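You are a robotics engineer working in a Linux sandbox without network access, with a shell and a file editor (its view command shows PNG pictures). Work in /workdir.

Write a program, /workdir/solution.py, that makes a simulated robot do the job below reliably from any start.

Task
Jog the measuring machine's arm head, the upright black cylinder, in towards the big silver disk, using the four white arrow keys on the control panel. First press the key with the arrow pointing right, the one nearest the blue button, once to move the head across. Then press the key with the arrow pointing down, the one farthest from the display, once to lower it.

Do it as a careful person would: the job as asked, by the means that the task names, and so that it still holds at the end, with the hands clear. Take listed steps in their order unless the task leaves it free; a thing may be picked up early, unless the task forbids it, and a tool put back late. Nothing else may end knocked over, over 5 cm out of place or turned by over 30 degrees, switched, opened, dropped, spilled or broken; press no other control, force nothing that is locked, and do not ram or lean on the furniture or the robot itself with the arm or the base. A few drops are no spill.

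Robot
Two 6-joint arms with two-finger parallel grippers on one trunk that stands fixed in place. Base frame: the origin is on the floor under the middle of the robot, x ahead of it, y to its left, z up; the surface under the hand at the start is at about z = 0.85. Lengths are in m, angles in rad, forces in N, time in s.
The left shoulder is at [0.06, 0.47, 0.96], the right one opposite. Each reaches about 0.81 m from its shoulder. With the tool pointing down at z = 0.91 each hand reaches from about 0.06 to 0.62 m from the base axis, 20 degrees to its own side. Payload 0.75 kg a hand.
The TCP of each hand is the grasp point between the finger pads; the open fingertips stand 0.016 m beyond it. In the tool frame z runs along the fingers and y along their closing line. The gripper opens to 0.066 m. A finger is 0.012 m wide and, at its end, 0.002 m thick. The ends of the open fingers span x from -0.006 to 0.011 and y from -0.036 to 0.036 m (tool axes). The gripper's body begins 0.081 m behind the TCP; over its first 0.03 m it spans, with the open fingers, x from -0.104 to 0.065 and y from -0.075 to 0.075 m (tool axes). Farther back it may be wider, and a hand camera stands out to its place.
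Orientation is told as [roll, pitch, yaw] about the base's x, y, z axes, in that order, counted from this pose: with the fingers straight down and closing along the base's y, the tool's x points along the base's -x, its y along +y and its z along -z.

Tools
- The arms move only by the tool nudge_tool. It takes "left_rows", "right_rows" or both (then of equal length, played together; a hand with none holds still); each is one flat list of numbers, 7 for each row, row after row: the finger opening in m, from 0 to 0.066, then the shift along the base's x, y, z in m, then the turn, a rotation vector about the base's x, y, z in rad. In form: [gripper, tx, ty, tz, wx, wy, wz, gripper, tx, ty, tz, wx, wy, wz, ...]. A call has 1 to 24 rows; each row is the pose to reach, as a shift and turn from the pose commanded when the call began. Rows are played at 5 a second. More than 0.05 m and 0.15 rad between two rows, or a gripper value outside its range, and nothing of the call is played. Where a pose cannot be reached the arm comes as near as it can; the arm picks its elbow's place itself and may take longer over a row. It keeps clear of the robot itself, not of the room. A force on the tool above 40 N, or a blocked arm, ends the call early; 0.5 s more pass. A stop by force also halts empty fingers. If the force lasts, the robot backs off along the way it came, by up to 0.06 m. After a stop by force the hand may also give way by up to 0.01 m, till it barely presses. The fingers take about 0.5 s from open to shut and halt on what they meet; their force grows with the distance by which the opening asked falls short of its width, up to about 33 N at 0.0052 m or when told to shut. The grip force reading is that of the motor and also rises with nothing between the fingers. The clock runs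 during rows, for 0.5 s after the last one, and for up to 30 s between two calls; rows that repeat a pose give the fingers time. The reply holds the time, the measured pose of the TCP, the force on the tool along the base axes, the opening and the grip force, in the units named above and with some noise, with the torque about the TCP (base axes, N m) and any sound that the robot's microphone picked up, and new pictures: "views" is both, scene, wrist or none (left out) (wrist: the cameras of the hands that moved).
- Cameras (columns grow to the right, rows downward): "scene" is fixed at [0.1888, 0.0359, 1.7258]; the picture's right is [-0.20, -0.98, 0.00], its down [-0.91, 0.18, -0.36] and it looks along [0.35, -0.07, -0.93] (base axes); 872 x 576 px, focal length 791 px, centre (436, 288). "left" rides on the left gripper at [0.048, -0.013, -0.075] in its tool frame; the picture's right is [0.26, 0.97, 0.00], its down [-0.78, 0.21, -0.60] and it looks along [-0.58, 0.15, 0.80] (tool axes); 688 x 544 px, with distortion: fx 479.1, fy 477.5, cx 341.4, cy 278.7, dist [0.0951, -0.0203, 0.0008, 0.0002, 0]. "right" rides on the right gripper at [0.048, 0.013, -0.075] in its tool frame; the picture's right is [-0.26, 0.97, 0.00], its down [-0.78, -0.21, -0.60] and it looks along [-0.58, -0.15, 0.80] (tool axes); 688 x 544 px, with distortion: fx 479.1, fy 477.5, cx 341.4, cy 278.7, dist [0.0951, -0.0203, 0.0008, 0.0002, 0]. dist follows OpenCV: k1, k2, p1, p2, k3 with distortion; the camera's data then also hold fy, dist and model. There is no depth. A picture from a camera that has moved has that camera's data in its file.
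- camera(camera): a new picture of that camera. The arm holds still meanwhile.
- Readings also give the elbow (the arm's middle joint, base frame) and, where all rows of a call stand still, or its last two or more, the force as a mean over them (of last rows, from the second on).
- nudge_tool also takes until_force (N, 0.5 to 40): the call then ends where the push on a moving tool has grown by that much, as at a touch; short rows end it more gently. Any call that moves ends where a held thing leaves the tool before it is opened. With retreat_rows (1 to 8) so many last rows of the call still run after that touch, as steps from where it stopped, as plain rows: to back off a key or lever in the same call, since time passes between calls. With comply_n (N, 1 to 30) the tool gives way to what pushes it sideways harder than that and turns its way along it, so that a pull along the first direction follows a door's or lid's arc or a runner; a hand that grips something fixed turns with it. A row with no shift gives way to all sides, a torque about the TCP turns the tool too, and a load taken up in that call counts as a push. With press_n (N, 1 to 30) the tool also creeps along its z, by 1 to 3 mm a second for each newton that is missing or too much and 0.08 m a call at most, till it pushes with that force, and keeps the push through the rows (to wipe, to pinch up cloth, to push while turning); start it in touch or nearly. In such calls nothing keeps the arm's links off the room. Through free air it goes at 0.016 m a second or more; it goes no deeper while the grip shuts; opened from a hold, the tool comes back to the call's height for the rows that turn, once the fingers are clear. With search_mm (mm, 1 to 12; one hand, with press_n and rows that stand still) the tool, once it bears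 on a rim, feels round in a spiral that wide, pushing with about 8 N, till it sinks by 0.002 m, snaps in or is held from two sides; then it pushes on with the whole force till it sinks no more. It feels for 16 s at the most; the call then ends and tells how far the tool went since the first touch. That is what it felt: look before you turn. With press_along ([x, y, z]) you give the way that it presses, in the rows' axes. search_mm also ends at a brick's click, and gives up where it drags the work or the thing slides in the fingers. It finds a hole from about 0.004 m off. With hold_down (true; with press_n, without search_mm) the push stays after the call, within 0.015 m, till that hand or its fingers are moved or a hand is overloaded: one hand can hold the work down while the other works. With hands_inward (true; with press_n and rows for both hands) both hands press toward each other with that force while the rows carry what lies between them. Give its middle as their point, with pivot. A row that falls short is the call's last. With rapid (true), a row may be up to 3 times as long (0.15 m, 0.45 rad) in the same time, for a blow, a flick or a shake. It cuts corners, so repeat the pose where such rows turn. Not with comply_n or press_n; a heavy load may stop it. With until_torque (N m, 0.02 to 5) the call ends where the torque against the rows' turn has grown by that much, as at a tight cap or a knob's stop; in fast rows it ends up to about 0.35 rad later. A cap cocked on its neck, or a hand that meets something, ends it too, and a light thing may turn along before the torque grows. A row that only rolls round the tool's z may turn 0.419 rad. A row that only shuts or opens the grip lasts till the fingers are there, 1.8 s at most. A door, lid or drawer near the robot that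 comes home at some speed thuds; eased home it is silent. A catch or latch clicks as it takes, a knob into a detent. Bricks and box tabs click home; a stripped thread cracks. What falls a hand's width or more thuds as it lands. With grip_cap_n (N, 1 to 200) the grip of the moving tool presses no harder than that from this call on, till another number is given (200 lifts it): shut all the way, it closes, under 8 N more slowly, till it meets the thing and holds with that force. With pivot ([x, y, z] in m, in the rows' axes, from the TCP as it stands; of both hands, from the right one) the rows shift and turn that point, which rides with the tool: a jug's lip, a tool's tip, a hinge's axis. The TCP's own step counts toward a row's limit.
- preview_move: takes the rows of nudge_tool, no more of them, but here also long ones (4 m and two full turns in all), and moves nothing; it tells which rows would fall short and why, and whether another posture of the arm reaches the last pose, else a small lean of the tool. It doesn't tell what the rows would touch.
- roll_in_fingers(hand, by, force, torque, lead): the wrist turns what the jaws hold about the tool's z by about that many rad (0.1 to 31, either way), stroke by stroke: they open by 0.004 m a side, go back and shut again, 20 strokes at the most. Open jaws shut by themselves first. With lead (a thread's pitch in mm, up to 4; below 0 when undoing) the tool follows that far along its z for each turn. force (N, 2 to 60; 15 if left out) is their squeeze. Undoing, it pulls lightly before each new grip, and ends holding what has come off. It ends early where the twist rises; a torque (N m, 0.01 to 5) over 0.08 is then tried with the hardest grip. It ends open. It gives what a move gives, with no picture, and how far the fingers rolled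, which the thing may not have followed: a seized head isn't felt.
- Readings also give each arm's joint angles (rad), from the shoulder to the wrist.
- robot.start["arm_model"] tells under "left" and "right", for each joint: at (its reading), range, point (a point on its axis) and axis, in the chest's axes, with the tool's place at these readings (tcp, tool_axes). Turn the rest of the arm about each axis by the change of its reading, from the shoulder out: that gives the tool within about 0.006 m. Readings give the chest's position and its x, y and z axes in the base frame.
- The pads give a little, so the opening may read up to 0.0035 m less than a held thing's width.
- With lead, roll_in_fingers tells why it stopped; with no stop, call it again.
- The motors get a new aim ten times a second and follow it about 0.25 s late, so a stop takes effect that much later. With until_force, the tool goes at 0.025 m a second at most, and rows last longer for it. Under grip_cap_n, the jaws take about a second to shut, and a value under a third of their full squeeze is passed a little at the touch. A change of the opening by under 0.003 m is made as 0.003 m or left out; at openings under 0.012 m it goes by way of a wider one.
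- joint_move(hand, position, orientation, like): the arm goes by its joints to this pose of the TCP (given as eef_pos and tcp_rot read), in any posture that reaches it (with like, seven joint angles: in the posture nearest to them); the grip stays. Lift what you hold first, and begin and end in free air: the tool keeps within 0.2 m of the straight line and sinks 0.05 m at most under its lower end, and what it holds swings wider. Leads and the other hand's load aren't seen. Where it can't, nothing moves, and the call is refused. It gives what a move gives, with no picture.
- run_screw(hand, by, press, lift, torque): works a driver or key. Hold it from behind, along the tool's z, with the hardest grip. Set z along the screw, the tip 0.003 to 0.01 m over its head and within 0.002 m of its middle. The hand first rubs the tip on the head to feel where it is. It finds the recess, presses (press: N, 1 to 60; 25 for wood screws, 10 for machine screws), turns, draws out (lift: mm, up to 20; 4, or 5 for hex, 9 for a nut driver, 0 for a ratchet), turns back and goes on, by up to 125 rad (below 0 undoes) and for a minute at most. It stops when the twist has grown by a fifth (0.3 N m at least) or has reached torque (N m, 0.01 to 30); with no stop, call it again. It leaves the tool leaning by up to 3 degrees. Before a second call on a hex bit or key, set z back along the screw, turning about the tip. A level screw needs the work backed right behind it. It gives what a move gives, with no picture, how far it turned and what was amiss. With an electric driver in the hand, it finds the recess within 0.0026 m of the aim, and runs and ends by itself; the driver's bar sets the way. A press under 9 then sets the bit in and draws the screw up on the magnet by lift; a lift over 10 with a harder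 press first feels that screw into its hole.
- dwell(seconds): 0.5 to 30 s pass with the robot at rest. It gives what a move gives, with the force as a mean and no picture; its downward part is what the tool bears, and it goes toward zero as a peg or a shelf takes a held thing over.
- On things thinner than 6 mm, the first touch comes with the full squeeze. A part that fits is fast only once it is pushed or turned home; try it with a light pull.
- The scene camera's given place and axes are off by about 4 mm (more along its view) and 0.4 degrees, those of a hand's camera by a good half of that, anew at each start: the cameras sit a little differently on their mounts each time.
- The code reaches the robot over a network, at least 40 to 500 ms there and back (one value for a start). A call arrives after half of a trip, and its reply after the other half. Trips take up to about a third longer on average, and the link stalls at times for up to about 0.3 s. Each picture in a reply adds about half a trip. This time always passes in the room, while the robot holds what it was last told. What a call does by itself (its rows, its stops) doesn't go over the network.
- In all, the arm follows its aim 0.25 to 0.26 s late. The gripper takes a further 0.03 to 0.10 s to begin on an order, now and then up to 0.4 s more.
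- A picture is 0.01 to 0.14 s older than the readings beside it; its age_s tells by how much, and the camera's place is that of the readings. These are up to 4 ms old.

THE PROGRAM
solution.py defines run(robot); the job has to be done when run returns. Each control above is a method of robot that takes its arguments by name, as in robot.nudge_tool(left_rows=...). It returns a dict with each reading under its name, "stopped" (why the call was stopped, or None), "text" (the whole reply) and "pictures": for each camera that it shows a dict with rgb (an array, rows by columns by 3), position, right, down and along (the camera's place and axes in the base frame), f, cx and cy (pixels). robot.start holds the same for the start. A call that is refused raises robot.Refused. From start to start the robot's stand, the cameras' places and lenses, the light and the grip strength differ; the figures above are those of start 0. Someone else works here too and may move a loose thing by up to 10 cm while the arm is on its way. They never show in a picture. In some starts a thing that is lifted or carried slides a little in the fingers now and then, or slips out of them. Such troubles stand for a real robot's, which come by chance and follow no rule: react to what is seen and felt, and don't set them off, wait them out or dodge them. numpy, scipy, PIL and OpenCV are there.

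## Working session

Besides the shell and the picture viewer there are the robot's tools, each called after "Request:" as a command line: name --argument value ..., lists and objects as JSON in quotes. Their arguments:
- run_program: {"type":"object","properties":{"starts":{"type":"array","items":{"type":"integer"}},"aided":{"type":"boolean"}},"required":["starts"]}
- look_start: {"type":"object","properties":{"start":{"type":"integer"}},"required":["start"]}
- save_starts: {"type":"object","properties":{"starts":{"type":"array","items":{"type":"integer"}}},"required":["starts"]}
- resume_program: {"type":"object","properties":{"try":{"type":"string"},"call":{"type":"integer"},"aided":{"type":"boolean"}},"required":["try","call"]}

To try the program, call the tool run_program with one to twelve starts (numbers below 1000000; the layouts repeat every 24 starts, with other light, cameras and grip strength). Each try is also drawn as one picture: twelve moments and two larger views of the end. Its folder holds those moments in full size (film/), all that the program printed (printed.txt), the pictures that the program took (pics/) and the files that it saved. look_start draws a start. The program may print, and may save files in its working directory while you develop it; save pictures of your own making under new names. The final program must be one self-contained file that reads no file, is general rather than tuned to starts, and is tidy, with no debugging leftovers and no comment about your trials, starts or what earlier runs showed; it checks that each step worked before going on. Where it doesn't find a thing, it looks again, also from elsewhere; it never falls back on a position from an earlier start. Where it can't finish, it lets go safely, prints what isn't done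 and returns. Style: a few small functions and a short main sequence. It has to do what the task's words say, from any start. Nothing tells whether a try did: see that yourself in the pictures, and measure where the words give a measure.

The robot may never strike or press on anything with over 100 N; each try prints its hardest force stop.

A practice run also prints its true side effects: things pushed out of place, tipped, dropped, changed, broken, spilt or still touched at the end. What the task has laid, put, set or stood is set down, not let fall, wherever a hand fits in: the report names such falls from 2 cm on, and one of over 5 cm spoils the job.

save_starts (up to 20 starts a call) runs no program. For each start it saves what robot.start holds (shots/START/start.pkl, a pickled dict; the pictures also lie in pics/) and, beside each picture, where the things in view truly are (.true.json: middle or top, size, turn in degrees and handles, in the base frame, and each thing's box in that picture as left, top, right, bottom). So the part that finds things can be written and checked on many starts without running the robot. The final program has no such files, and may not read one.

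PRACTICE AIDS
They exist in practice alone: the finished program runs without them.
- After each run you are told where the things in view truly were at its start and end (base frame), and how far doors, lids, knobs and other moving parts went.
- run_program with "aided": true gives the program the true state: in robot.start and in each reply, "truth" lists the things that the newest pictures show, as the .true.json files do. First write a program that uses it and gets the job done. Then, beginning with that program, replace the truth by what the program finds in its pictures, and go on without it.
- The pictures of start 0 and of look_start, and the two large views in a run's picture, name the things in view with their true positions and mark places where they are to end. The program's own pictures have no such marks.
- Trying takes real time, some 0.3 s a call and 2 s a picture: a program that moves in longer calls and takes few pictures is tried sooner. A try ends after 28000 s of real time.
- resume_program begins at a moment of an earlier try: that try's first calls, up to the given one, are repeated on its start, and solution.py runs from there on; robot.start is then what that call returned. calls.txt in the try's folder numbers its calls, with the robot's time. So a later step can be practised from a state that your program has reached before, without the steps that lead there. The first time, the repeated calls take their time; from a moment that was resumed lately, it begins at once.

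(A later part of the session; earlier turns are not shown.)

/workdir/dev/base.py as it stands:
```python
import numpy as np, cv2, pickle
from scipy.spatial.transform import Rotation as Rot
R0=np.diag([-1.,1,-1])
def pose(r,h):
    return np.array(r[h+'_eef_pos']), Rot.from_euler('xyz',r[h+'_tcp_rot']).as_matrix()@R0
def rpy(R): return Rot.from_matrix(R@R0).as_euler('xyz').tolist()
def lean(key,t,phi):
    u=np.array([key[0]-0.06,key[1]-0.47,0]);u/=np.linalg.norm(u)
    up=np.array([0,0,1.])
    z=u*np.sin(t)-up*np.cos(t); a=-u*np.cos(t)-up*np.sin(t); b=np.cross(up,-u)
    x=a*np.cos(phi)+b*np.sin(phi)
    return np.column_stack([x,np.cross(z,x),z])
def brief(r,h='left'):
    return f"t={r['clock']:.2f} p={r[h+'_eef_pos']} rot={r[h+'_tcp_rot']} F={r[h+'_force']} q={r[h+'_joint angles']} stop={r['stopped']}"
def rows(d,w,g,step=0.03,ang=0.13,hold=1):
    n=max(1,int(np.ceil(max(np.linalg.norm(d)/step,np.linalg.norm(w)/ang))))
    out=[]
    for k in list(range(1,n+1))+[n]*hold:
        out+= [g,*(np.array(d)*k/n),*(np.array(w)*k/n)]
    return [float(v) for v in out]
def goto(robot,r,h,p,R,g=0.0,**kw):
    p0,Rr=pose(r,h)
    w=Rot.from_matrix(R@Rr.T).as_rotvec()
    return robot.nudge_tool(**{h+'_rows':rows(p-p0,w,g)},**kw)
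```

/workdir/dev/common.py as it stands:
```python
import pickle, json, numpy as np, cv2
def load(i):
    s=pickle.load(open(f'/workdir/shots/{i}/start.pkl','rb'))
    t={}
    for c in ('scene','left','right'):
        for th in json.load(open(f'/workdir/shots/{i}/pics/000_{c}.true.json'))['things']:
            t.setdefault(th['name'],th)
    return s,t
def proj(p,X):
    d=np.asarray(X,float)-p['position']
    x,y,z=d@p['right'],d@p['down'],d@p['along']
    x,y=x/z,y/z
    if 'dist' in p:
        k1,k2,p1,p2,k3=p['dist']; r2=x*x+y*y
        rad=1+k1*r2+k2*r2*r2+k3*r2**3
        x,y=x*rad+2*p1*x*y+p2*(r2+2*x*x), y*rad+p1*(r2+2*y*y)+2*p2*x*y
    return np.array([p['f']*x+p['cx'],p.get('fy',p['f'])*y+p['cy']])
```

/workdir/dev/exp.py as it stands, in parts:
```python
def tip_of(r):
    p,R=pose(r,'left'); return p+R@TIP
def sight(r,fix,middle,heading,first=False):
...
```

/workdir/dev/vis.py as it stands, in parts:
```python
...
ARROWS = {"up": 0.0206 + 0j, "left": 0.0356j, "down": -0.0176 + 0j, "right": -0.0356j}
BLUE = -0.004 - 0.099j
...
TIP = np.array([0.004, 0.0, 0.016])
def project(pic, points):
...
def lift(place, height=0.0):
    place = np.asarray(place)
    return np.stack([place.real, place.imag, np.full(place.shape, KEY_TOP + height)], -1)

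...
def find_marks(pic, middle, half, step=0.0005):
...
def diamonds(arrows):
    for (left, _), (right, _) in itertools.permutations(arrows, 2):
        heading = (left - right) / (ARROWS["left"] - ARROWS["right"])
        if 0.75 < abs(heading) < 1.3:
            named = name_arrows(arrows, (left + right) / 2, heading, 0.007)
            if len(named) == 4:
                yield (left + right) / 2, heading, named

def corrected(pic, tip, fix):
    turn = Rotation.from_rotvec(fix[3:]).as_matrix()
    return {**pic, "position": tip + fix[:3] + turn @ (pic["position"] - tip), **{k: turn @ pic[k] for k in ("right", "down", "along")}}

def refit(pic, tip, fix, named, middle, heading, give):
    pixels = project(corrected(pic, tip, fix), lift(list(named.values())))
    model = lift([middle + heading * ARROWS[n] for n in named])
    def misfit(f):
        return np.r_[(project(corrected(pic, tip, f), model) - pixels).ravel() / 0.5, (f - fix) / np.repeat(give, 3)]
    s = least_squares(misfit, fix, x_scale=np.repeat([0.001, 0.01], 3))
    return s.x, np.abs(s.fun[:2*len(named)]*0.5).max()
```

View /workdir/dev/a.png

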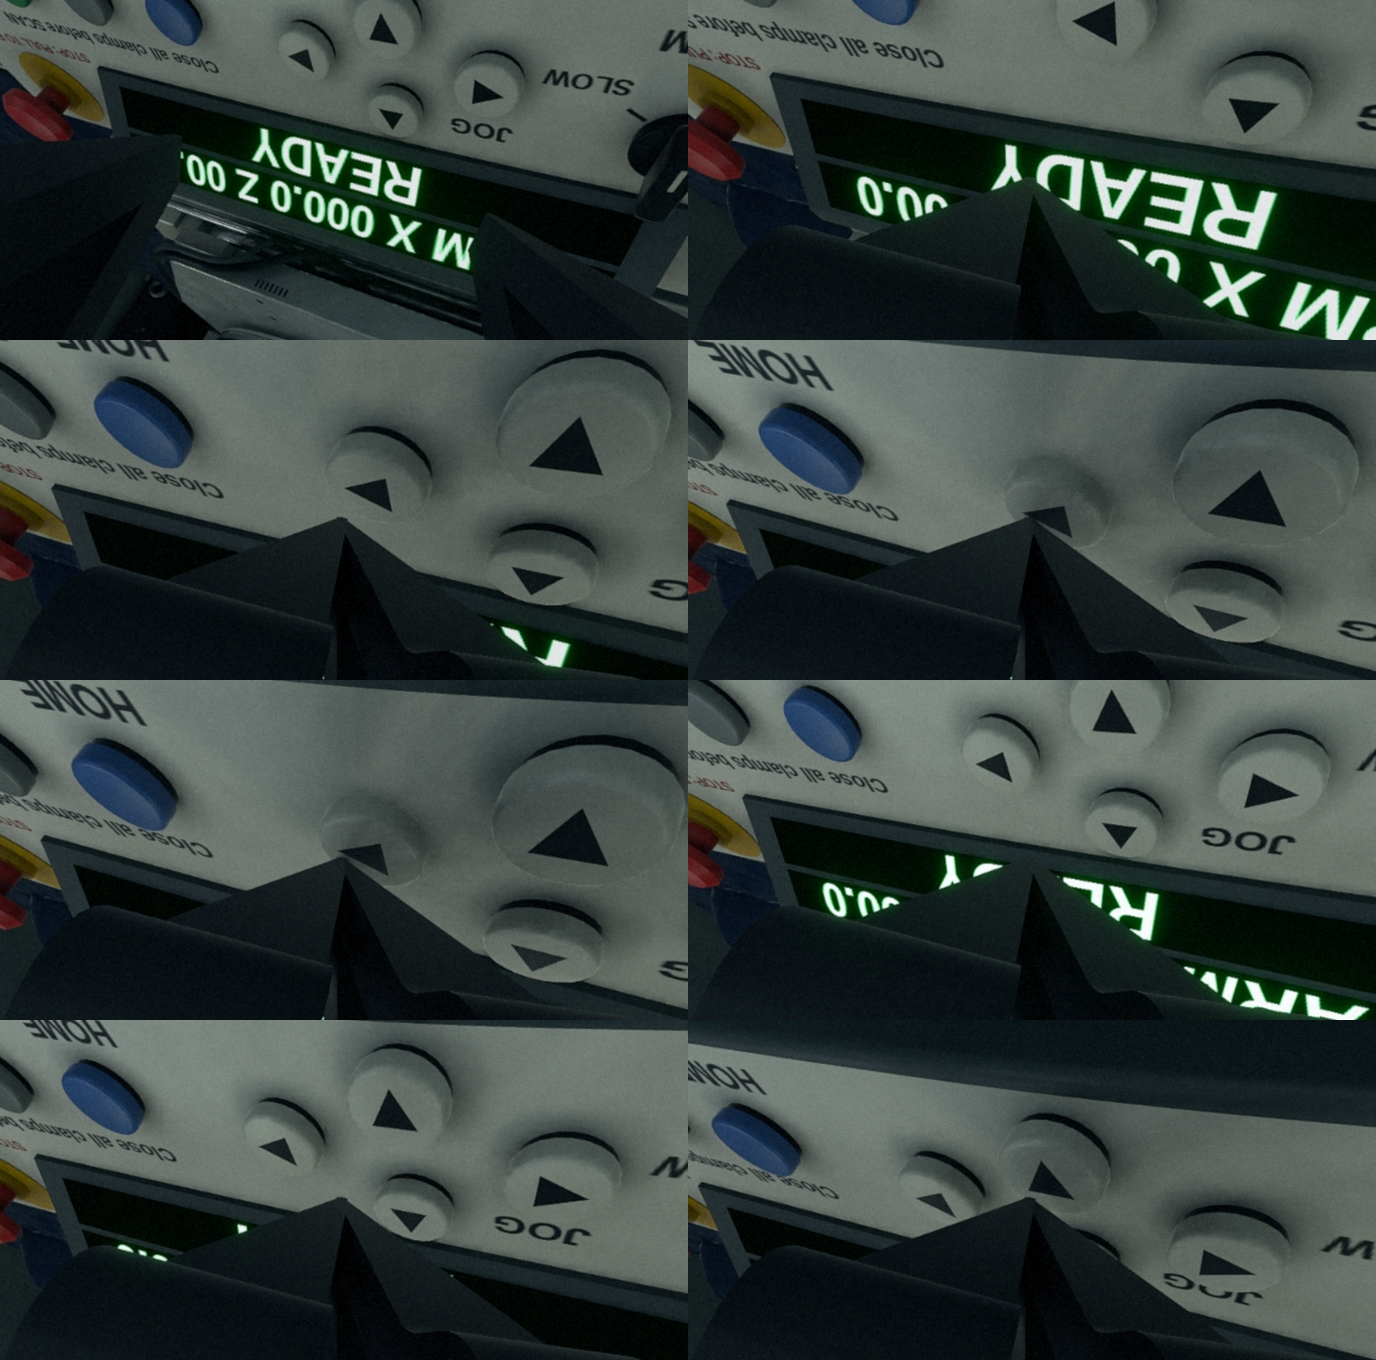

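View /workdir/dev/b.png

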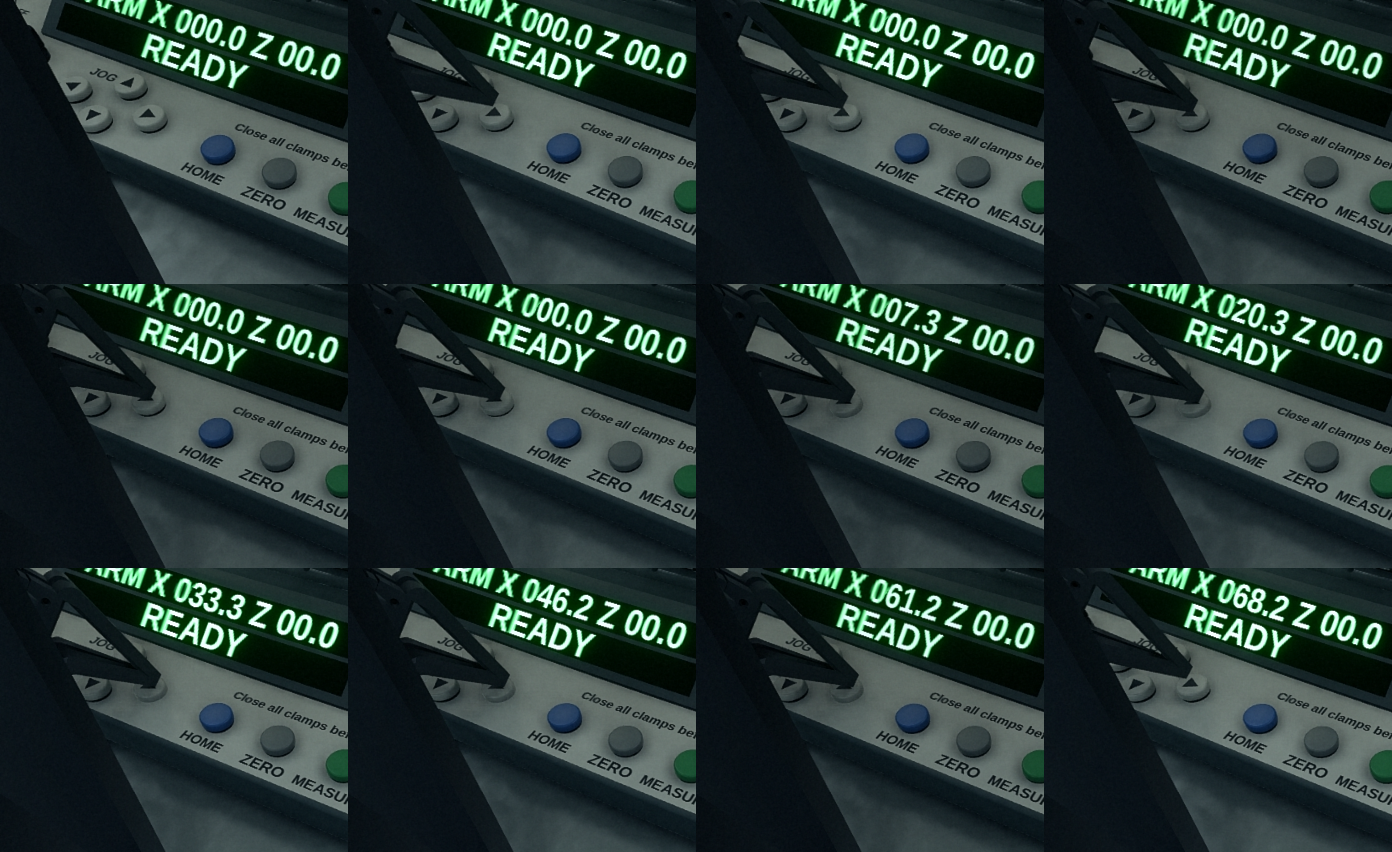

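```bash
cd /workdir; python3 - <<'E'
s=open('dev/exp.py').read()
a=s.index("    log=[]")
s=s[:a]+'''    log=[]
    def machine():
        robot.joint_move(hand='right',position=[middle.real-0.10,middle.imag-0.18,1.22],orientation=[0,-0.55,0.45])
        log.append(robot.camera(camera='right'))
    machine()
    r=robot.joint_move(hand='right',position=[middle.real-0.11,middle.imag-0.26,1.07],orientation=[0,0,0.7])
    log.append(robot.camera(camera='right'))
    R=lean(lift(middle),np.radians(38),0.4)
    off=R@TIP
    r=goto(robot,r,'left',lift(middle-0.15+0.08j,0.15)-off,R,g=0.0,views='wrist'); log.append(r)
    r=goto(robot,r,'left',lift(middle-0.06+0.025j,0.08)-off,R,g=0.0,views='wrist'); log.append(r); print(brief(r))
    fix=sight(r,np.zeros(6),middle,heading,True)
    for name in ('right','down'):
        key=middle+heading*ARROWS[name]
        for h in (0.045,0.025,0.02,0.02):
            Rc=Rotation.from_rotvec(-fix[3:]).as_matrix()@R if h==0.045 else pose(r,'left')[1]
            r=goto(robot,r,'left',lift(key,h)-fix[:3]-Rc@TIP,Rc,views='wrist'); log.append(r); print(brief(r))
            fix=sight(r,fix,middle,heading)
            print('  tip rel',((tip_of(r)+fix[:3]-lift(key))*1e3).round(1))
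        rr=[]
        for k in range(1,14): rr+=[0,0,0,-0.005*k,0,0,0]
        for k in (1,2,2): rr+=[0,0,0,-0.065+0.045*k,0,0,0]
        r=robot.nudge_tool(left_rows=rr,until_force=7,retreat_rows=3,views='wrist'); log.append(r); print(r['text'],r['stopped'],[k for k in r])
        print('  tip rel',((tip_of(r)+fix[:3]-lift(key))*1e3).round(1))
        log.append(robot.camera(camera='right'))
    r=goto(robot,r,'left',lift(middle-0.15+0.15j,0.18)-off,R,g=0.0)
    machine()
    pickle.dump(log,open('log.pkl','wb'))
'''
open('dev/exp.py','w').write(s)
E
cat dev/base.py dev/vis.py dev/exp.py > solution.py
```

```text
(no output)
```

Request:
run_program --starts '[1]' --aided true

```text
start 1: the program crashed; ended at 1 s after 1 calls; force stops 0; side effects: none; picture: runs/005_start1/film.png
truly, at the start (base frame, m): jog right key middle [0.572, 0.028, 0.885], slid to -0.0 (shut 0.0, open 0.002); jog down key middle [0.554, 0.064, 0.885], slid to -0.0 (shut 0.0, open 0.002); zero key middle [0.568, -0.085, 0.885], slid to -0.0 (shut 0.0, open 0.002); measure key middle [0.568, -0.135, 0.885], slid to -0.0 (shut 0.0, open 0.002); home key middle [0.568, -0.035, 0.885], slid to -0.0 (shut 0.0, open 0.002); scan key middle [0.568, -0.185, 0.885], slid to -0.0 (shut 0.0, open 0.002); jog left key middle [0.572, 0.1, 0.885], slid to -0.0 (shut 0.0, open 0.002); speed dial middle [0.587, 0.162, 0.89], turned to 60.0 degrees (shut 0.0, open 120.0); jog up key middle [0.593, 0.064, 0.885], slid to -0.0 (shut 0.0, open 0.002); axis dial middle [0.587, 0.258, 0.89], turned to 0.0 degrees (shut 0.0, open 120.0); emergency stop middle [0.647, -0.178, 0.905], slid to -0.0 (shut 0.0, open 0.006)
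truly, at the end (base frame, m): jog right key middle [0.572, 0.028, 0.885], slid to -0.0 (shut 0.0, open 0.002); jog down key middle [0.554, 0.064, 0.885], slid to -0.0 (shut 0.0, open 0.002); zero key middle [0.568, -0.085, 0.885], slid to -0.0 (shut 0.0, open 0.002); measure key middle [0.568, -0.135, 0.885], slid to -0.0 (shut 0.0, open 0.002); home key middle [0.568, -0.035, 0.885], slid to -0.0 (shut 0.0, open 0.002); scan key middle [0.568, -0.185, 0.885], slid to -0.0 (shut 0.0, open 0.002); jog left key middle [0.572, 0.1, 0.885], slid to -0.0 (shut 0.0, open 0.002); speed dial middle [0.587, 0.162, 0.89], turned to 60.0 degrees (shut 0.0, open 120.0); jog up key middle [0.593, 0.064, 0.885], slid to -0.0 (shut 0.0, open 0.002); axis dial middle [0.587, 0.258, 0.89], turned to 0.0 degrees (shut 0.0, open 120.0); emergency stop middle [0.647, -0.178, 0.905], slid to -0.0 (shut 0.0, open 0.006)
truly, parts that move: jog right key slides from 0 (shut) to 2 (open) mm: -0 at the start, -0 to -0 on the way, -0 at the end; jog down key slides from 0 (shut) to 2 (open) mm: -0 at the start, -0 to -0 on the way, -0 at the end; zero key slides from 0 (shut) to 2 (open) mm: -0 at the start, -0 to -0 on the way, -0 at the end; measure key slides from 0 (shut) to 2 (open) mm: -0 at the start, -0 to -0 on the way, -0 at the end; home key slides from 0 (shut) to 2 (open) mm: -0 at the start, -0 to -0 on the way, -0 at the end; scan key slides from 0 (shut) to 2 (open) mm: -0 at the start, -0 to -0 on the way, -0 at the end; jog left key slides from 0 (shut) to 2 (open) mm: -0 at the start, -0 to -0 on the way, -0 at the end; speed dial turns from 0 (shut) to 120 (open) degrees: 60 at the start, 60 to 60 on the way, 60 at the end
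(0.574096798029557+0.056436699507389554j) (0.999997805401509+0.002095039895984662j)
Traceback (most recent call last):
  File "solution.py", line 129, in run
    machine()
    ~~~~~~~^^
  File "solution.py", line 127, in machine
    robot.joint_move(hand='right',position=[middle.real-0.10,middle.imag-0.18,1.22],orientation=[0,-0.55,0.45])
    ~~~~~~~~~~~~~~~~^^^^^^^^^^^^^^^^^^^^^^^^^^^^^^^^^^^^^^^^^^^^^^^^^^^^^^^^^^^^^^^^^^^^^^^^^^^^^^^^^^^^^^^^^^^
Refused: it found no way there; nothing moved
```

```bash
cd /workdir; python3 - <<'E'
s=open('dev/exp.py').read()
s=s.replace('''    def machine():
        robot.joint_move(hand='right',position=[middle.real-0.10,middle.imag-0.18,1.22],orientation=[0,-0.55,0.45])
        log.append(robot.camera(camera='right'))
    machine()
    r=robot.joint_move(hand='right',position=[middle.real-0.11,middle.imag-0.26,1.07],orientation=[0,0,0.7])
''','''    def machine(r):
        r=goto(robot,r,'right',np.array([middle.real-0.10,middle.imag-0.24,1.22]),Rot.from_euler('xyz',[0,-0.55,0.45]).as_matrix()@R0,g=0.066)
        log.append(robot.camera(camera='right'));return r
    r=machine(r)
    r=goto(robot,r,'right',np.array([middle.real-0.11,middle.imag-0.26,1.07]),Rot.from_euler('xyz',[0,0,0.7]).as_matrix()@R0,g=0.066)
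''').replace("    machine()\n","    machine(r)\n")
open('dev/exp.py','w').write(s)
E
cat dev/base.py dev/vis.py dev/exp.py > solution.py
```

```text
(no output)
```

Request:
run_program --starts '[1]' --aided true

```text
start 1: the program ran to its end; ended at 40 s after 21 calls; force stops 0; side effects: none; picture: runs/006_start1/film.png
truly, at the start (base frame, m): jog right key middle [0.572, 0.028, 0.885], slid to -0.0 (shut 0.0, open 0.002); jog down key middle [0.554, 0.064, 0.885], slid to -0.0 (shut 0.0, open 0.002); zero key middle [0.568, -0.085, 0.885], slid to -0.0 (shut 0.0, open 0.002); measure key middle [0.568, -0.135, 0.885], slid to -0.0 (shut 0.0, open 0.002); home key middle [0.568, -0.035, 0.885], slid to -0.0 (shut 0.0, open 0.002); scan key middle [0.568, -0.185, 0.885], slid to -0.0 (shut 0.0, open 0.002); jog left key middle [0.572, 0.1, 0.885], slid to -0.0 (shut 0.0, open 0.002); speed dial middle [0.587, 0.162, 0.89], turned to 60.0 degrees (shut 0.0, open 120.0); jog up key middle [0.593, 0.064, 0.885], slid to -0.0 (shut 0.0, open 0.002); axis dial middle [0.587, 0.258, 0.89], turned to 0.0 degrees (shut 0.0, open 120.0); emergency stop middle [0.647, -0.178, 0.905], slid to -0.0 (shut 0.0, open 0.006)
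truly, at the end (base frame, m): jog right key middle [0.572, 0.028, 0.885], slid to -0.0 (shut 0.0, open 0.002); jog down key middle [0.554, 0.064, 0.885], slid to -0.0 (shut 0.0, open 0.002); speed dial middle [0.587, 0.162, 0.89], turned to 60.0 degrees (shut 0.0, open 120.0); axis dial middle [0.587, 0.258, 0.89], turned to 0.0 degrees (shut 0.0, open 120.0); jog left key middle [0.572, 0.1, 0.885], slid to -0.0 (shut 0.0, open 0.002); jog up key middle [0.593, 0.064, 0.885], slid to -0.0 (shut 0.0, open 0.002); mains switch middle [0.657, 0.255, 0.89], turned to 90.0 degrees (shut 0.0, open 90.0); emergency stop middle [0.647, -0.178, 0.905], slid to -0.0 (shut 0.0, open 0.006); zero key middle [0.568, -0.085, 0.885], slid to -0.0 (shut 0.0, open 0.002); home key middle [0.568, -0.035, 0.885], slid to -0.0 (shut 0.0, open 0.002); microfibre cloth middle [0.614, 0.472, 0.853], its own corners [[0.549, 0.542, 0.853], [0.546, 0.412, 0.855], [0.675, 0.404, 0.853], [0.678, 0.534, 0.853]], 100% lying open
truly, parts that move: jog right key slides from 0 (shut) to 2 (open) mm: -0 at the start, -0 to -0 on the way, -0 at the end; jog down key slides from 0 (shut) to 2 (open) mm: -0 at the start, -0 to -0 on the way, -0 at the end; zero key slides from 0 (shut) to 2 (open) mm: -0 at the start, -0 to -0 on the way, -0 at the end; measure key slides from 0 (shut) to 2 (open) mm: -0 at the start, -0 to -0 on the way, -0 at the end; home key slides from 0 (shut) to 2 (open) mm: -0 at the start, -0 to -0 on the way, -0 at the end; scan key slides from 0 (shut) to 2 (open) mm: -0 at the start, -0 to -0 on the way, -0 at the end; jog left key slides from 0 (shut) to 2 (open) mm: -0 at the start, -0 to -0 on the way, -0 at the end; speed dial turns from 0 (shut) to 120 (open) degrees: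 60 at the start, 60 to 60 on the way, 60 at the end
ut the tool's z of", 'a touch in row 4; it went on from row 14', 'chest position', 'chest axes', 'truth', 'pictures']
  tip rel [-0.2 -0.2 88.8]
t=24.40 p=[0.5498, 0.0712, 0.9512] rot=[-0.269, -0.595, -0.225] F=[22.4, -19.0, 1.0] q=[0.684, 0.599, 0.0, 1.187, -0.002, 0.712, 0.375] stop=None
  sight ['up', 'left', 'down', 'right'] [  0.6 -10.    1.5] [-1.1 -0.2  1.2] 0.1770097870547147
  tip rel [-1.9 -0.5 49.7]
t=26.00 p=[0.5529, 0.0709, 0.9465] rot=[-0.286, -0.623, -0.215] F=[9.1, -8.5, 5.1] q=[0.681, 0.597, 0.0, 1.218, 0.002, 0.649, 0.37] stop=None
  sight ['up', 'left', 'down', 'right'] [ 0.5 -9.9  1.7] [-1.1 -0.2  1.2] 0.08565048895101768
  tip rel [ 1.6 -1.  45.4]
t=27.60 p=[0.5513, 0.0726, 0.9282] rot=[-0.293, -0.635, -0.211] F=[5.2, -2.3, 6.4] q=[0.681, 0.602, 0.0, 1.279, 0.002, 0.571, 0.37] stop=None
  sight ['up', 'left', 'down', 'right'] [ 1.1 -9.5  1.3] [-1.2 -0.2  1.2] 0.09320293609889063
  tip rel [ 0.7  0.9 26.8]
t=29.20 p=[0.5512, 0.0715, 0.9216] rot=[-0.293, -0.635, -0.21] F=[4.4, -1.6, 6.8] q=[0.682, 0.611, 0.0, 1.285, -0.002, 0.553, 0.375] stop=None
  sight ['left', 'down', 'right'] [ 1.  -9.8  1.5] [-1.1 -0.1  1.2] 0.032864162401210706
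  tip rel [ 0.4 -0.4 20.4]
clock: 33.2
left_eef_pos: [0.5529, 0.0698, 0.9677]
left_tcp_rot: [-0.29, -0.625, -0.211]
left_force: [-3.5, 1.4, -10.0]
left_torque: [-0.2, -0.3, 0.03]
left_opening: 0.0
left_finger_force: 22.5
left_joint angles: [0.682, 0.581, 0.0, 1.175, 0.002, 0.707, 0.374]
left_elbow: [0.2261, 0.335, 1.178]
right_eef_pos: [0.4636, -0.2039, 1.0715]
right_tcp_rot: [0.005, -0.012, 0.695]
right_force: [0.9, 1.1, -0.3]
right_torque: [0.03, 0.09, 0.05]
right_opening: 0.066
right_finger_force: 0.1
right_joint angles: [0.579, 0.473, 0.0, 0.857, 0.007, 1.799, -0.113]
right_elbow: [0.2188, -0.3658, 1.1999]
left joints allow a turn about the tool's z of: [3.316, -2.618]
a touch in row 8; it went on from row 14
chest position: [-0.0, -0.0, 0.9601]
chest axes: [[1.0, 0.0, 0.0], [0.0, 1.0, 0.0], [0.0, 0.0, 1.0]]
heard: click None ['stopped', 'text', 'clock', 'left_eef_pos', 'left_tcp_rot', 'left_force', 'left_torque', 'left_opening', 'left_finger_force', 'left_joint angles', 'left_elbow', 'right_eef_pos', 'right_tcp_rot', 'right_force', 'right_torque', 'right_opening', 'right_finger_force', 'right_joint angles', 'right_elbow', "left joints allow a turn about the tool's z of", 'a touch in row 8; it went on from row 14', 'chest position', 'chest axes', 'heard', 'truth', 'pictures']
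  tip rel [ 2.  -2.  66.4]
```

```bash
cd /workdir; grep -v "^right_\|^chest\|^left_[toje]" runs/006_start1/printed.txt | head -24 | sed 's/stop=None//' | cut -c1-190; python3 -c "
import pickle,cv2,numpy as np,glob
log=pickle.load(open('runs/006_start1/log.pkl','rb'))
L=[l['pictures']['left']['rgb'] for l in log if 'left' in l['pictures']]
Rr=[l['pictures']['right']['rgb'][::-1,::-1] for l in log if 'right' in l['pictures']]
print(len(L),len(Rr))
ims=[Rr[0],Rr[4],Rr[1],Rr[3],L[0],L[1]]
cv2.imwrite('dev/a.png',np.vstack([np.hstack(ims[i*2:i*2+2]) for i in range(3)])[...,::-1])
"
```

```text
(0.574096798029557+0.056436699507389554j) (0.999997805401509+0.002095039895984662j)
t=11.70 p=[0.5049, 0.0903, 0.9887] rot=[-0.304, -0.607, -0.181] F=[-15.9, 12.2, -2.6] q=[0.712, 0.389, 0.0, 1.417, -0.028, 0.667, 0.449] 
  sight ['up', 'left', 'down', 'right'] [ 1.2 -9.8  1.6] [-1.3  0.1  1. ] 0.04217534676007517
t=14.00 p=[0.5709, 0.0376, 0.944] rot=[-0.277, -0.613, -0.209] F=[-23.2, 19.3, -3.6] q=[0.709, 0.754, 0.0, 0.941, -0.033, 0.784, 0.426] 
  sight ['up', 'right'] [ 0.5 -9.7  1.5] [-1.3  0.1  1. ] 0.03492411307280463
  tip rel [ 1.8  1.6 42.6]
t=15.60 p=[0.5716, 0.0361, 0.932] rot=[-0.283, -0.621, -0.206] F=[5.8, -4.1, 7.1] q=[0.71, 0.761, 0.0, 0.972, -0.037, 0.737, 0.431] 
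  sight ['up', 'down', 'right'] [ 0.9 -9.8  0.9] [-1.4 -0.4  1. ] 0.15539903048863835
  tip rel [ 3.  -0.1 30.1]
t=17.20 p=[0.5677, 0.0365, 0.9198] rot=[-0.279, -0.616, -0.209] F=[6.8, -5.3, 6.6] q=[0.716, 0.761, 0.0, 1.012, -0.042, 0.702, 0.438] 
  sight ['up', 'down', 'right'] [ 0.5 -9.9  1.4] [-1.1 -0.1  1.2] 0.16704738823966636
  tip rel [-1.4  0.3 18.3]
t=18.80 p=[0.5676, 0.0366, 0.9192] rot=[-0.277, -0.614, -0.209] F=[-17.4, 15.8, -1.0] q=[0.716, 0.761, 0.0, 1.012, -0.044, 0.703, 0.438] 
  sight ['up', 'down', 'right'] [ 0.7 -9.6  1.3] [-1.2  0.   1.1] 0.05315613437934985
  tip rel [-1.3  0.7 17.6]
clock: 21.9
left_force: [-9.7, 8.3, -9.1]
left_finger_force: 22.7
left joints allow a turn about the tool's z of: [3.491, -2.618]
a touch in row 4; it went on from row 14
  tip rel [-0.2 -0.2 88.8]
t=24.40 p=[0.5498, 0.0712, 0.9512] rot=[-0.269, -0.595, -0.225] F=[22.4, -19.0, 1.0] q=[0.684, 0.599, 0.0, 1.187, -0.002, 0.712, 0.375] 
  sight ['up', 'left', 'down', 'right'] [  0.6 -10.    1.5] [-1.1 -0.2  1.2] 0.1770097870547147
  tip rel [-1.9 -0.5 49.7]
12 5
```

View /workdir/dev/a.png

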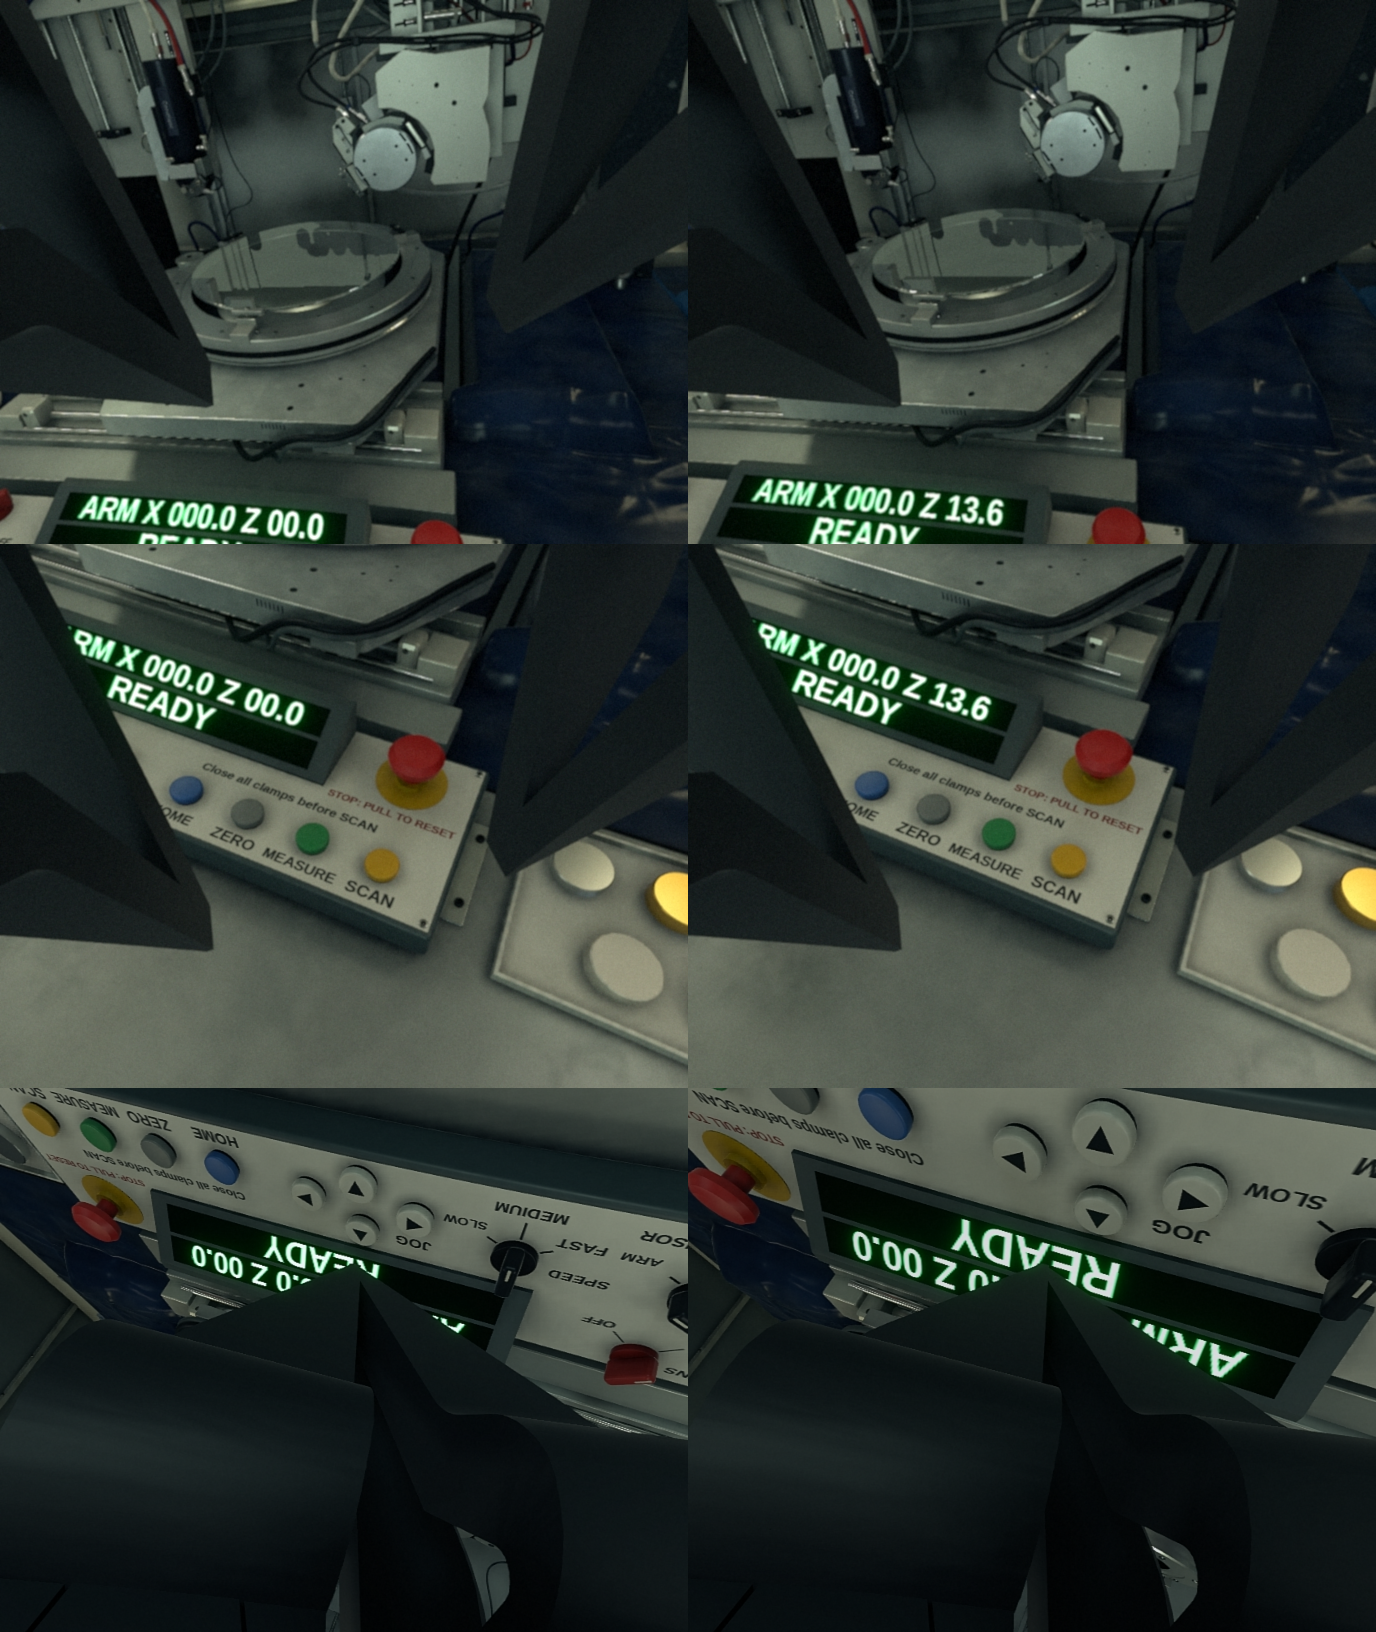

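```bash
cd /workdir; cat > dev/t2.py <<'E'
import sys; sys.path.insert(0,'/workdir/dev')
from common import *; from vis import *; from base import *
exec(open('dev/exp.py').read().split('def run')[0])
from scipy.optimize import minimize
views=[]
for run,mid,idx in (('004_start0',0.52+0.0134j,[0]),('006_start1',0.574+0.0564j,[0,1])):
    log=[l for l in pickle.load(open(f'runs/{run}/log.pkl','rb')) if 'left' in l['pictures']]
    for i in idx:
        r=log[i]; fix=sight(r,np.zeros(6),mid,1+0j,True)
        views.append((corrected(r['pictures']['left'],tip_of(r),fix),mid))
for i in (0,1,6,10,19,21,23,31):
    s,t=load(i); p=s['pictures']['scene']
    a,b=find_marks(p,0.55+0j,0.35)
    m,h,named=[d for d in diamonds(a) if any(abs(x-d[0]-d[1]*BLUE)<0.01 for x in b)][0]
    tip=lift(m); fix,e=refit(p,tip,np.zeros(6),named,m,h/abs(h),(0.01,0.005))
    views.append((corrected(p,tip,fix),m))
def rect(v,z0,sl):
    pic,m=v
    x=np.arange(0.105,0.045,-0.0005)[:,None]; y=np.arange(0.10,-0.17,-0.0005)[None]
    pl=m+x+1j*y
    P=lift(pl); P[...,2]+=z0+sl*(x-0.08)
    return cv2.remap(pic['rgb'],project(pic,P).astype(np.float32),None,cv2.INTER_LINEAR)
def cost(q):
    G=[cv2.GaussianBlur(np.clip(rect(v,*q)[...,1].astype(np.float32)-120,0,None),(0,0),2) for v in views]
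    return -np.mean([np.corrcoef(a.ravel(),b.ravel())[0,1] for a in G[:3] for b in G[3:]])
best=min(((z,s) for z in np.arange(0,0.04,0.005) for s in np.arange(0.2,0.8,0.1)),key=cost)
q=minimize(cost,best,method='Nelder-Mead'); print(q.x,q.fun)
ims=[rect(v,*q.x) for v in views[:8]]
cv2.imwrite('dev/a.png',np.vstack([np.hstack(ims[i*2:i*2+2]) for i in range(4)])[...,::-1])
g=np.mean([rect(v,*q.x)[...,1]>170 for v in views[3:]],0)>0.5
rows_=np.where(g.any(1))[0]; print('x',0.105-rows_[np.r_[0,np.where(np.diff(rows_)>1)[0],np.where(np.diff(rows_)>1)[0]+1,-1]]*0.0005)
c=np.where(g[:58].any(0))[0]; br=np.where(np.diff(c)>2)[0]; print([(round(0.1-a*0.0005,4),round(0.1-b*0.0005,4)) for a,b in zip(c[np.r_[0,br+1]],c[np.r_[br,-1]])])
log=[l for l in pickle.load(open(f'runs/004_start0/log.pkl','rb')) if 'left' in l['pictures']]
cv2.imwrite('dev/b.png',np.hstack([cv2.resize(np.clip(log[i]['pictures']['left']['rgb'][120:240,290:410,::-1]*2.,0,255).astype(np.uint8),None,fx=4,fy=4,interpolation=cv2.INTER_CUBIC) for i in (4,7,27)]))
E
python3 dev/t2.py
```

```text
  sight ['up', 'left', 'down', 'right'] [-10.3  -1.9   4.9] [-3.1 -0.1  2.5] 0.11846921024459789
  sight ['up', 'left', 'down', 'right'] [  0.5 -10.6   0.8] [-1.2 -0.2  0.9] 0.08744556610014342
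  sight ['up', 'left', 'down', 'right'] [ 1.2 -9.8  1.2] [-1.3 -0.   0.9] 0.033799842291557525
[0.01678591 0.57601447] -0.7686841122196894
x [0.088 0.073 0.066 0.05 ]
[(np.float64(0.08), np.float64(0.066)), (np.float64(0.0625), np.float64(0.047)), (np.float64(0.044), np.float64(0.0255)), (np.float64(0.016), np.float64(0.0015)), (np.float64(-0.0085), np.float64(-0.0345)), (np.float64(-0.036), np.float64(-0.049)), (np.float64(-0.0575), np.float64(-0.07)), (np.float64(-0.0795), np.float64(-0.0925)), (np.float64(-0.102), np.float64(-0.128)), (np.float64(-0.1375), np.float64(-0.1495))]
```

View /workdir/dev/a.png

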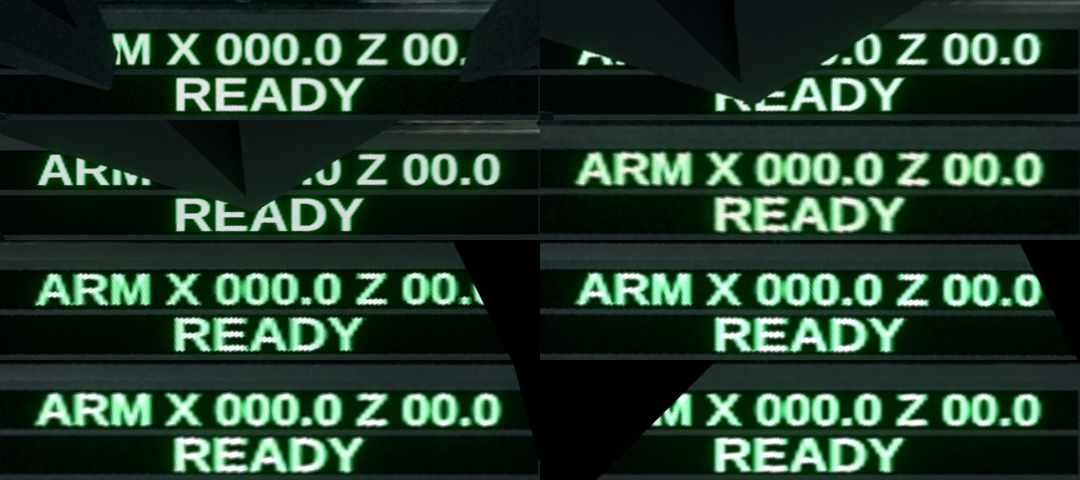

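View /workdir/dev/b.png

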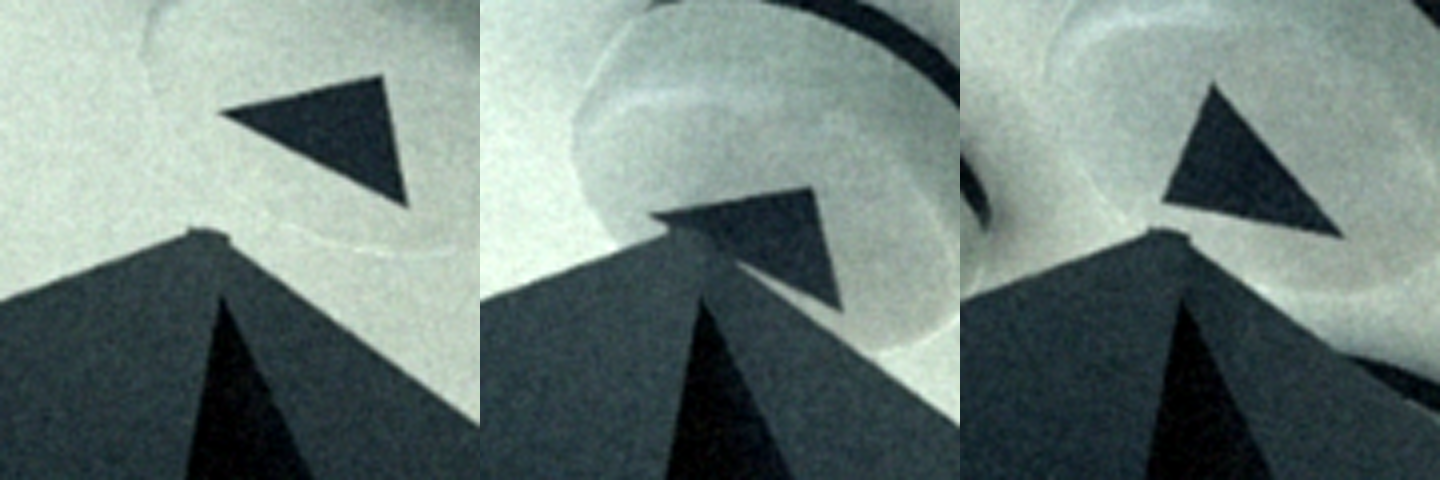

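Request:
save_starts --starts '[40,41,42,43,44,45,46,47,48,49,50,51,52,53,54,55,56,57,58,59]'

```text
shots/40: start.pkl, pics/000_scene.true.json, pics/000_right.true.json, pics/000_left.true.json
shots/41: start.pkl, pics/000_scene.true.json, pics/000_right.true.json, pics/000_left.true.json
shots/42: start.pkl, pics/000_scene.true.json, pics/000_right.true.json, pics/000_left.true.json
shots/43: start.pkl, pics/000_scene.true.json, pics/000_right.true.json, pics/000_left.true.json
shots/44: start.pkl, pics/000_scene.true.json, pics/000_right.true.json, pics/000_left.true.json
shots/45: start.pkl, pics/000_scene.true.json, pics/000_right.true.json, pics/000_left.true.json
shots/46: start.pkl, pics/000_scene.true.json, pics/000_right.true.json, pics/000_left.true.json
shots/47: start.pkl, pics/000_scene.true.json, pics/000_right.true.json, pics/000_left.true.json
shots/48: start.pkl, pics/000_scene.true.json, pics/000_right.true.json, pics/000_left.true.json
shots/49: start.pkl, pics/000_scene.true.json, pics/000_right.true.json, pics/000_left.true.json
shots/50: start.pkl, pics/000_scene.true.json, pics/000_right.true.json, pics/000_left.true.json
shots/51: start.pkl, pics/000_scene.true.json, pics/000_right.true.json, pics/000_left.true.json
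shots/52: start.pkl, pics/000_scene.true.json, pics/000_right.true.json, pics/000_left.true.json
shots/53: start.pkl, pics/000_scene.true.json, pics/000_right.true.json, pics/000_left.true.json
shots/54: start.pkl, pics/000_scene.true.json, pics/000_right.true.json, pics/000_left.true.json
shots/55: start.pkl, pics/000_scene.true.json, pics/000_right.true.json, pics/000_left.true.json
shots/56: start.pkl, pics/000_scene.true.json, pics/000_right.true.json, pics/000_left.true.json
shots/57: start.pkl, pics/000_scene.true.json, pics/000_right.true.json, pics/000_left.true.json
shots/58: start.pkl, pics/000_scene.true.json, pics/000_right.true.json, pics/000_left.true.json
shots/59: start.pkl, pics/000_scene.true.json, pics/000_right.true.json, pics/000_left.true.json
```

Request:
save_starts --starts '[60,61,62,63,64,65,66,67,68,69,70,71,72,73,74,75,76,77,78,79]'

```text
shots/60: start.pkl, pics/000_scene.true.json, pics/000_right.true.json, pics/000_left.true.json
shots/61: start.pkl, pics/000_scene.true.json, pics/000_right.true.json, pics/000_left.true.json
shots/62: start.pkl, pics/000_scene.true.json, pics/000_right.true.json, pics/000_left.true.json
shots/63: start.pkl, pics/000_scene.true.json, pics/000_right.true.json, pics/000_left.true.json
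shots/64: start.pkl, pics/000_scene.true.json, pics/000_right.true.json, pics/000_left.true.json
shots/65: start.pkl, pics/000_scene.true.json, pics/000_right.true.json, pics/000_left.true.json
shots/66: start.pkl, pics/000_scene.true.json, pics/000_right.true.json, pics/000_left.true.json
shots/67: start.pkl, pics/000_scene.true.json, pics/000_right.true.json, pics/000_left.true.json
shots/68: start.pkl, pics/000_scene.true.json, pics/000_right.true.json, pics/000_left.true.json
shots/69: start.pkl, pics/000_scene.true.json, pics/000_right.true.json, pics/000_left.true.json
shots/70: start.pkl, pics/000_scene.true.json, pics/000_right.true.json, pics/000_left.true.json
shots/71: start.pkl, pics/000_scene.true.json, pics/000_right.true.json, pics/000_left.true.json
shots/72: start.pkl, pics/000_scene.true.json, pics/000_right.true.json, pics/000_left.true.json
shots/73: start.pkl, pics/000_scene.true.json, pics/000_right.true.json, pics/000_left.true.json
shots/74: start.pkl, pics/000_scene.true.json, pics/000_right.true.json, pics/000_left.true.json
shots/75: start.pkl, pics/000_scene.true.json, pics/000_right.true.json, pics/000_left.true.json
shots/76: start.pkl, pics/000_scene.true.json, pics/000_right.true.json, pics/000_left.true.json
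shots/77: start.pkl, pics/000_scene.true.json, pics/000_right.true.json, pics/000_left.true.json
shots/78: start.pkl, pics/000_scene.true.json, pics/000_right.true.json, pics/000_left.true.json
shots/79: start.pkl, pics/000_scene.true.json, pics/000_right.true.json, pics/000_left.true.json
```

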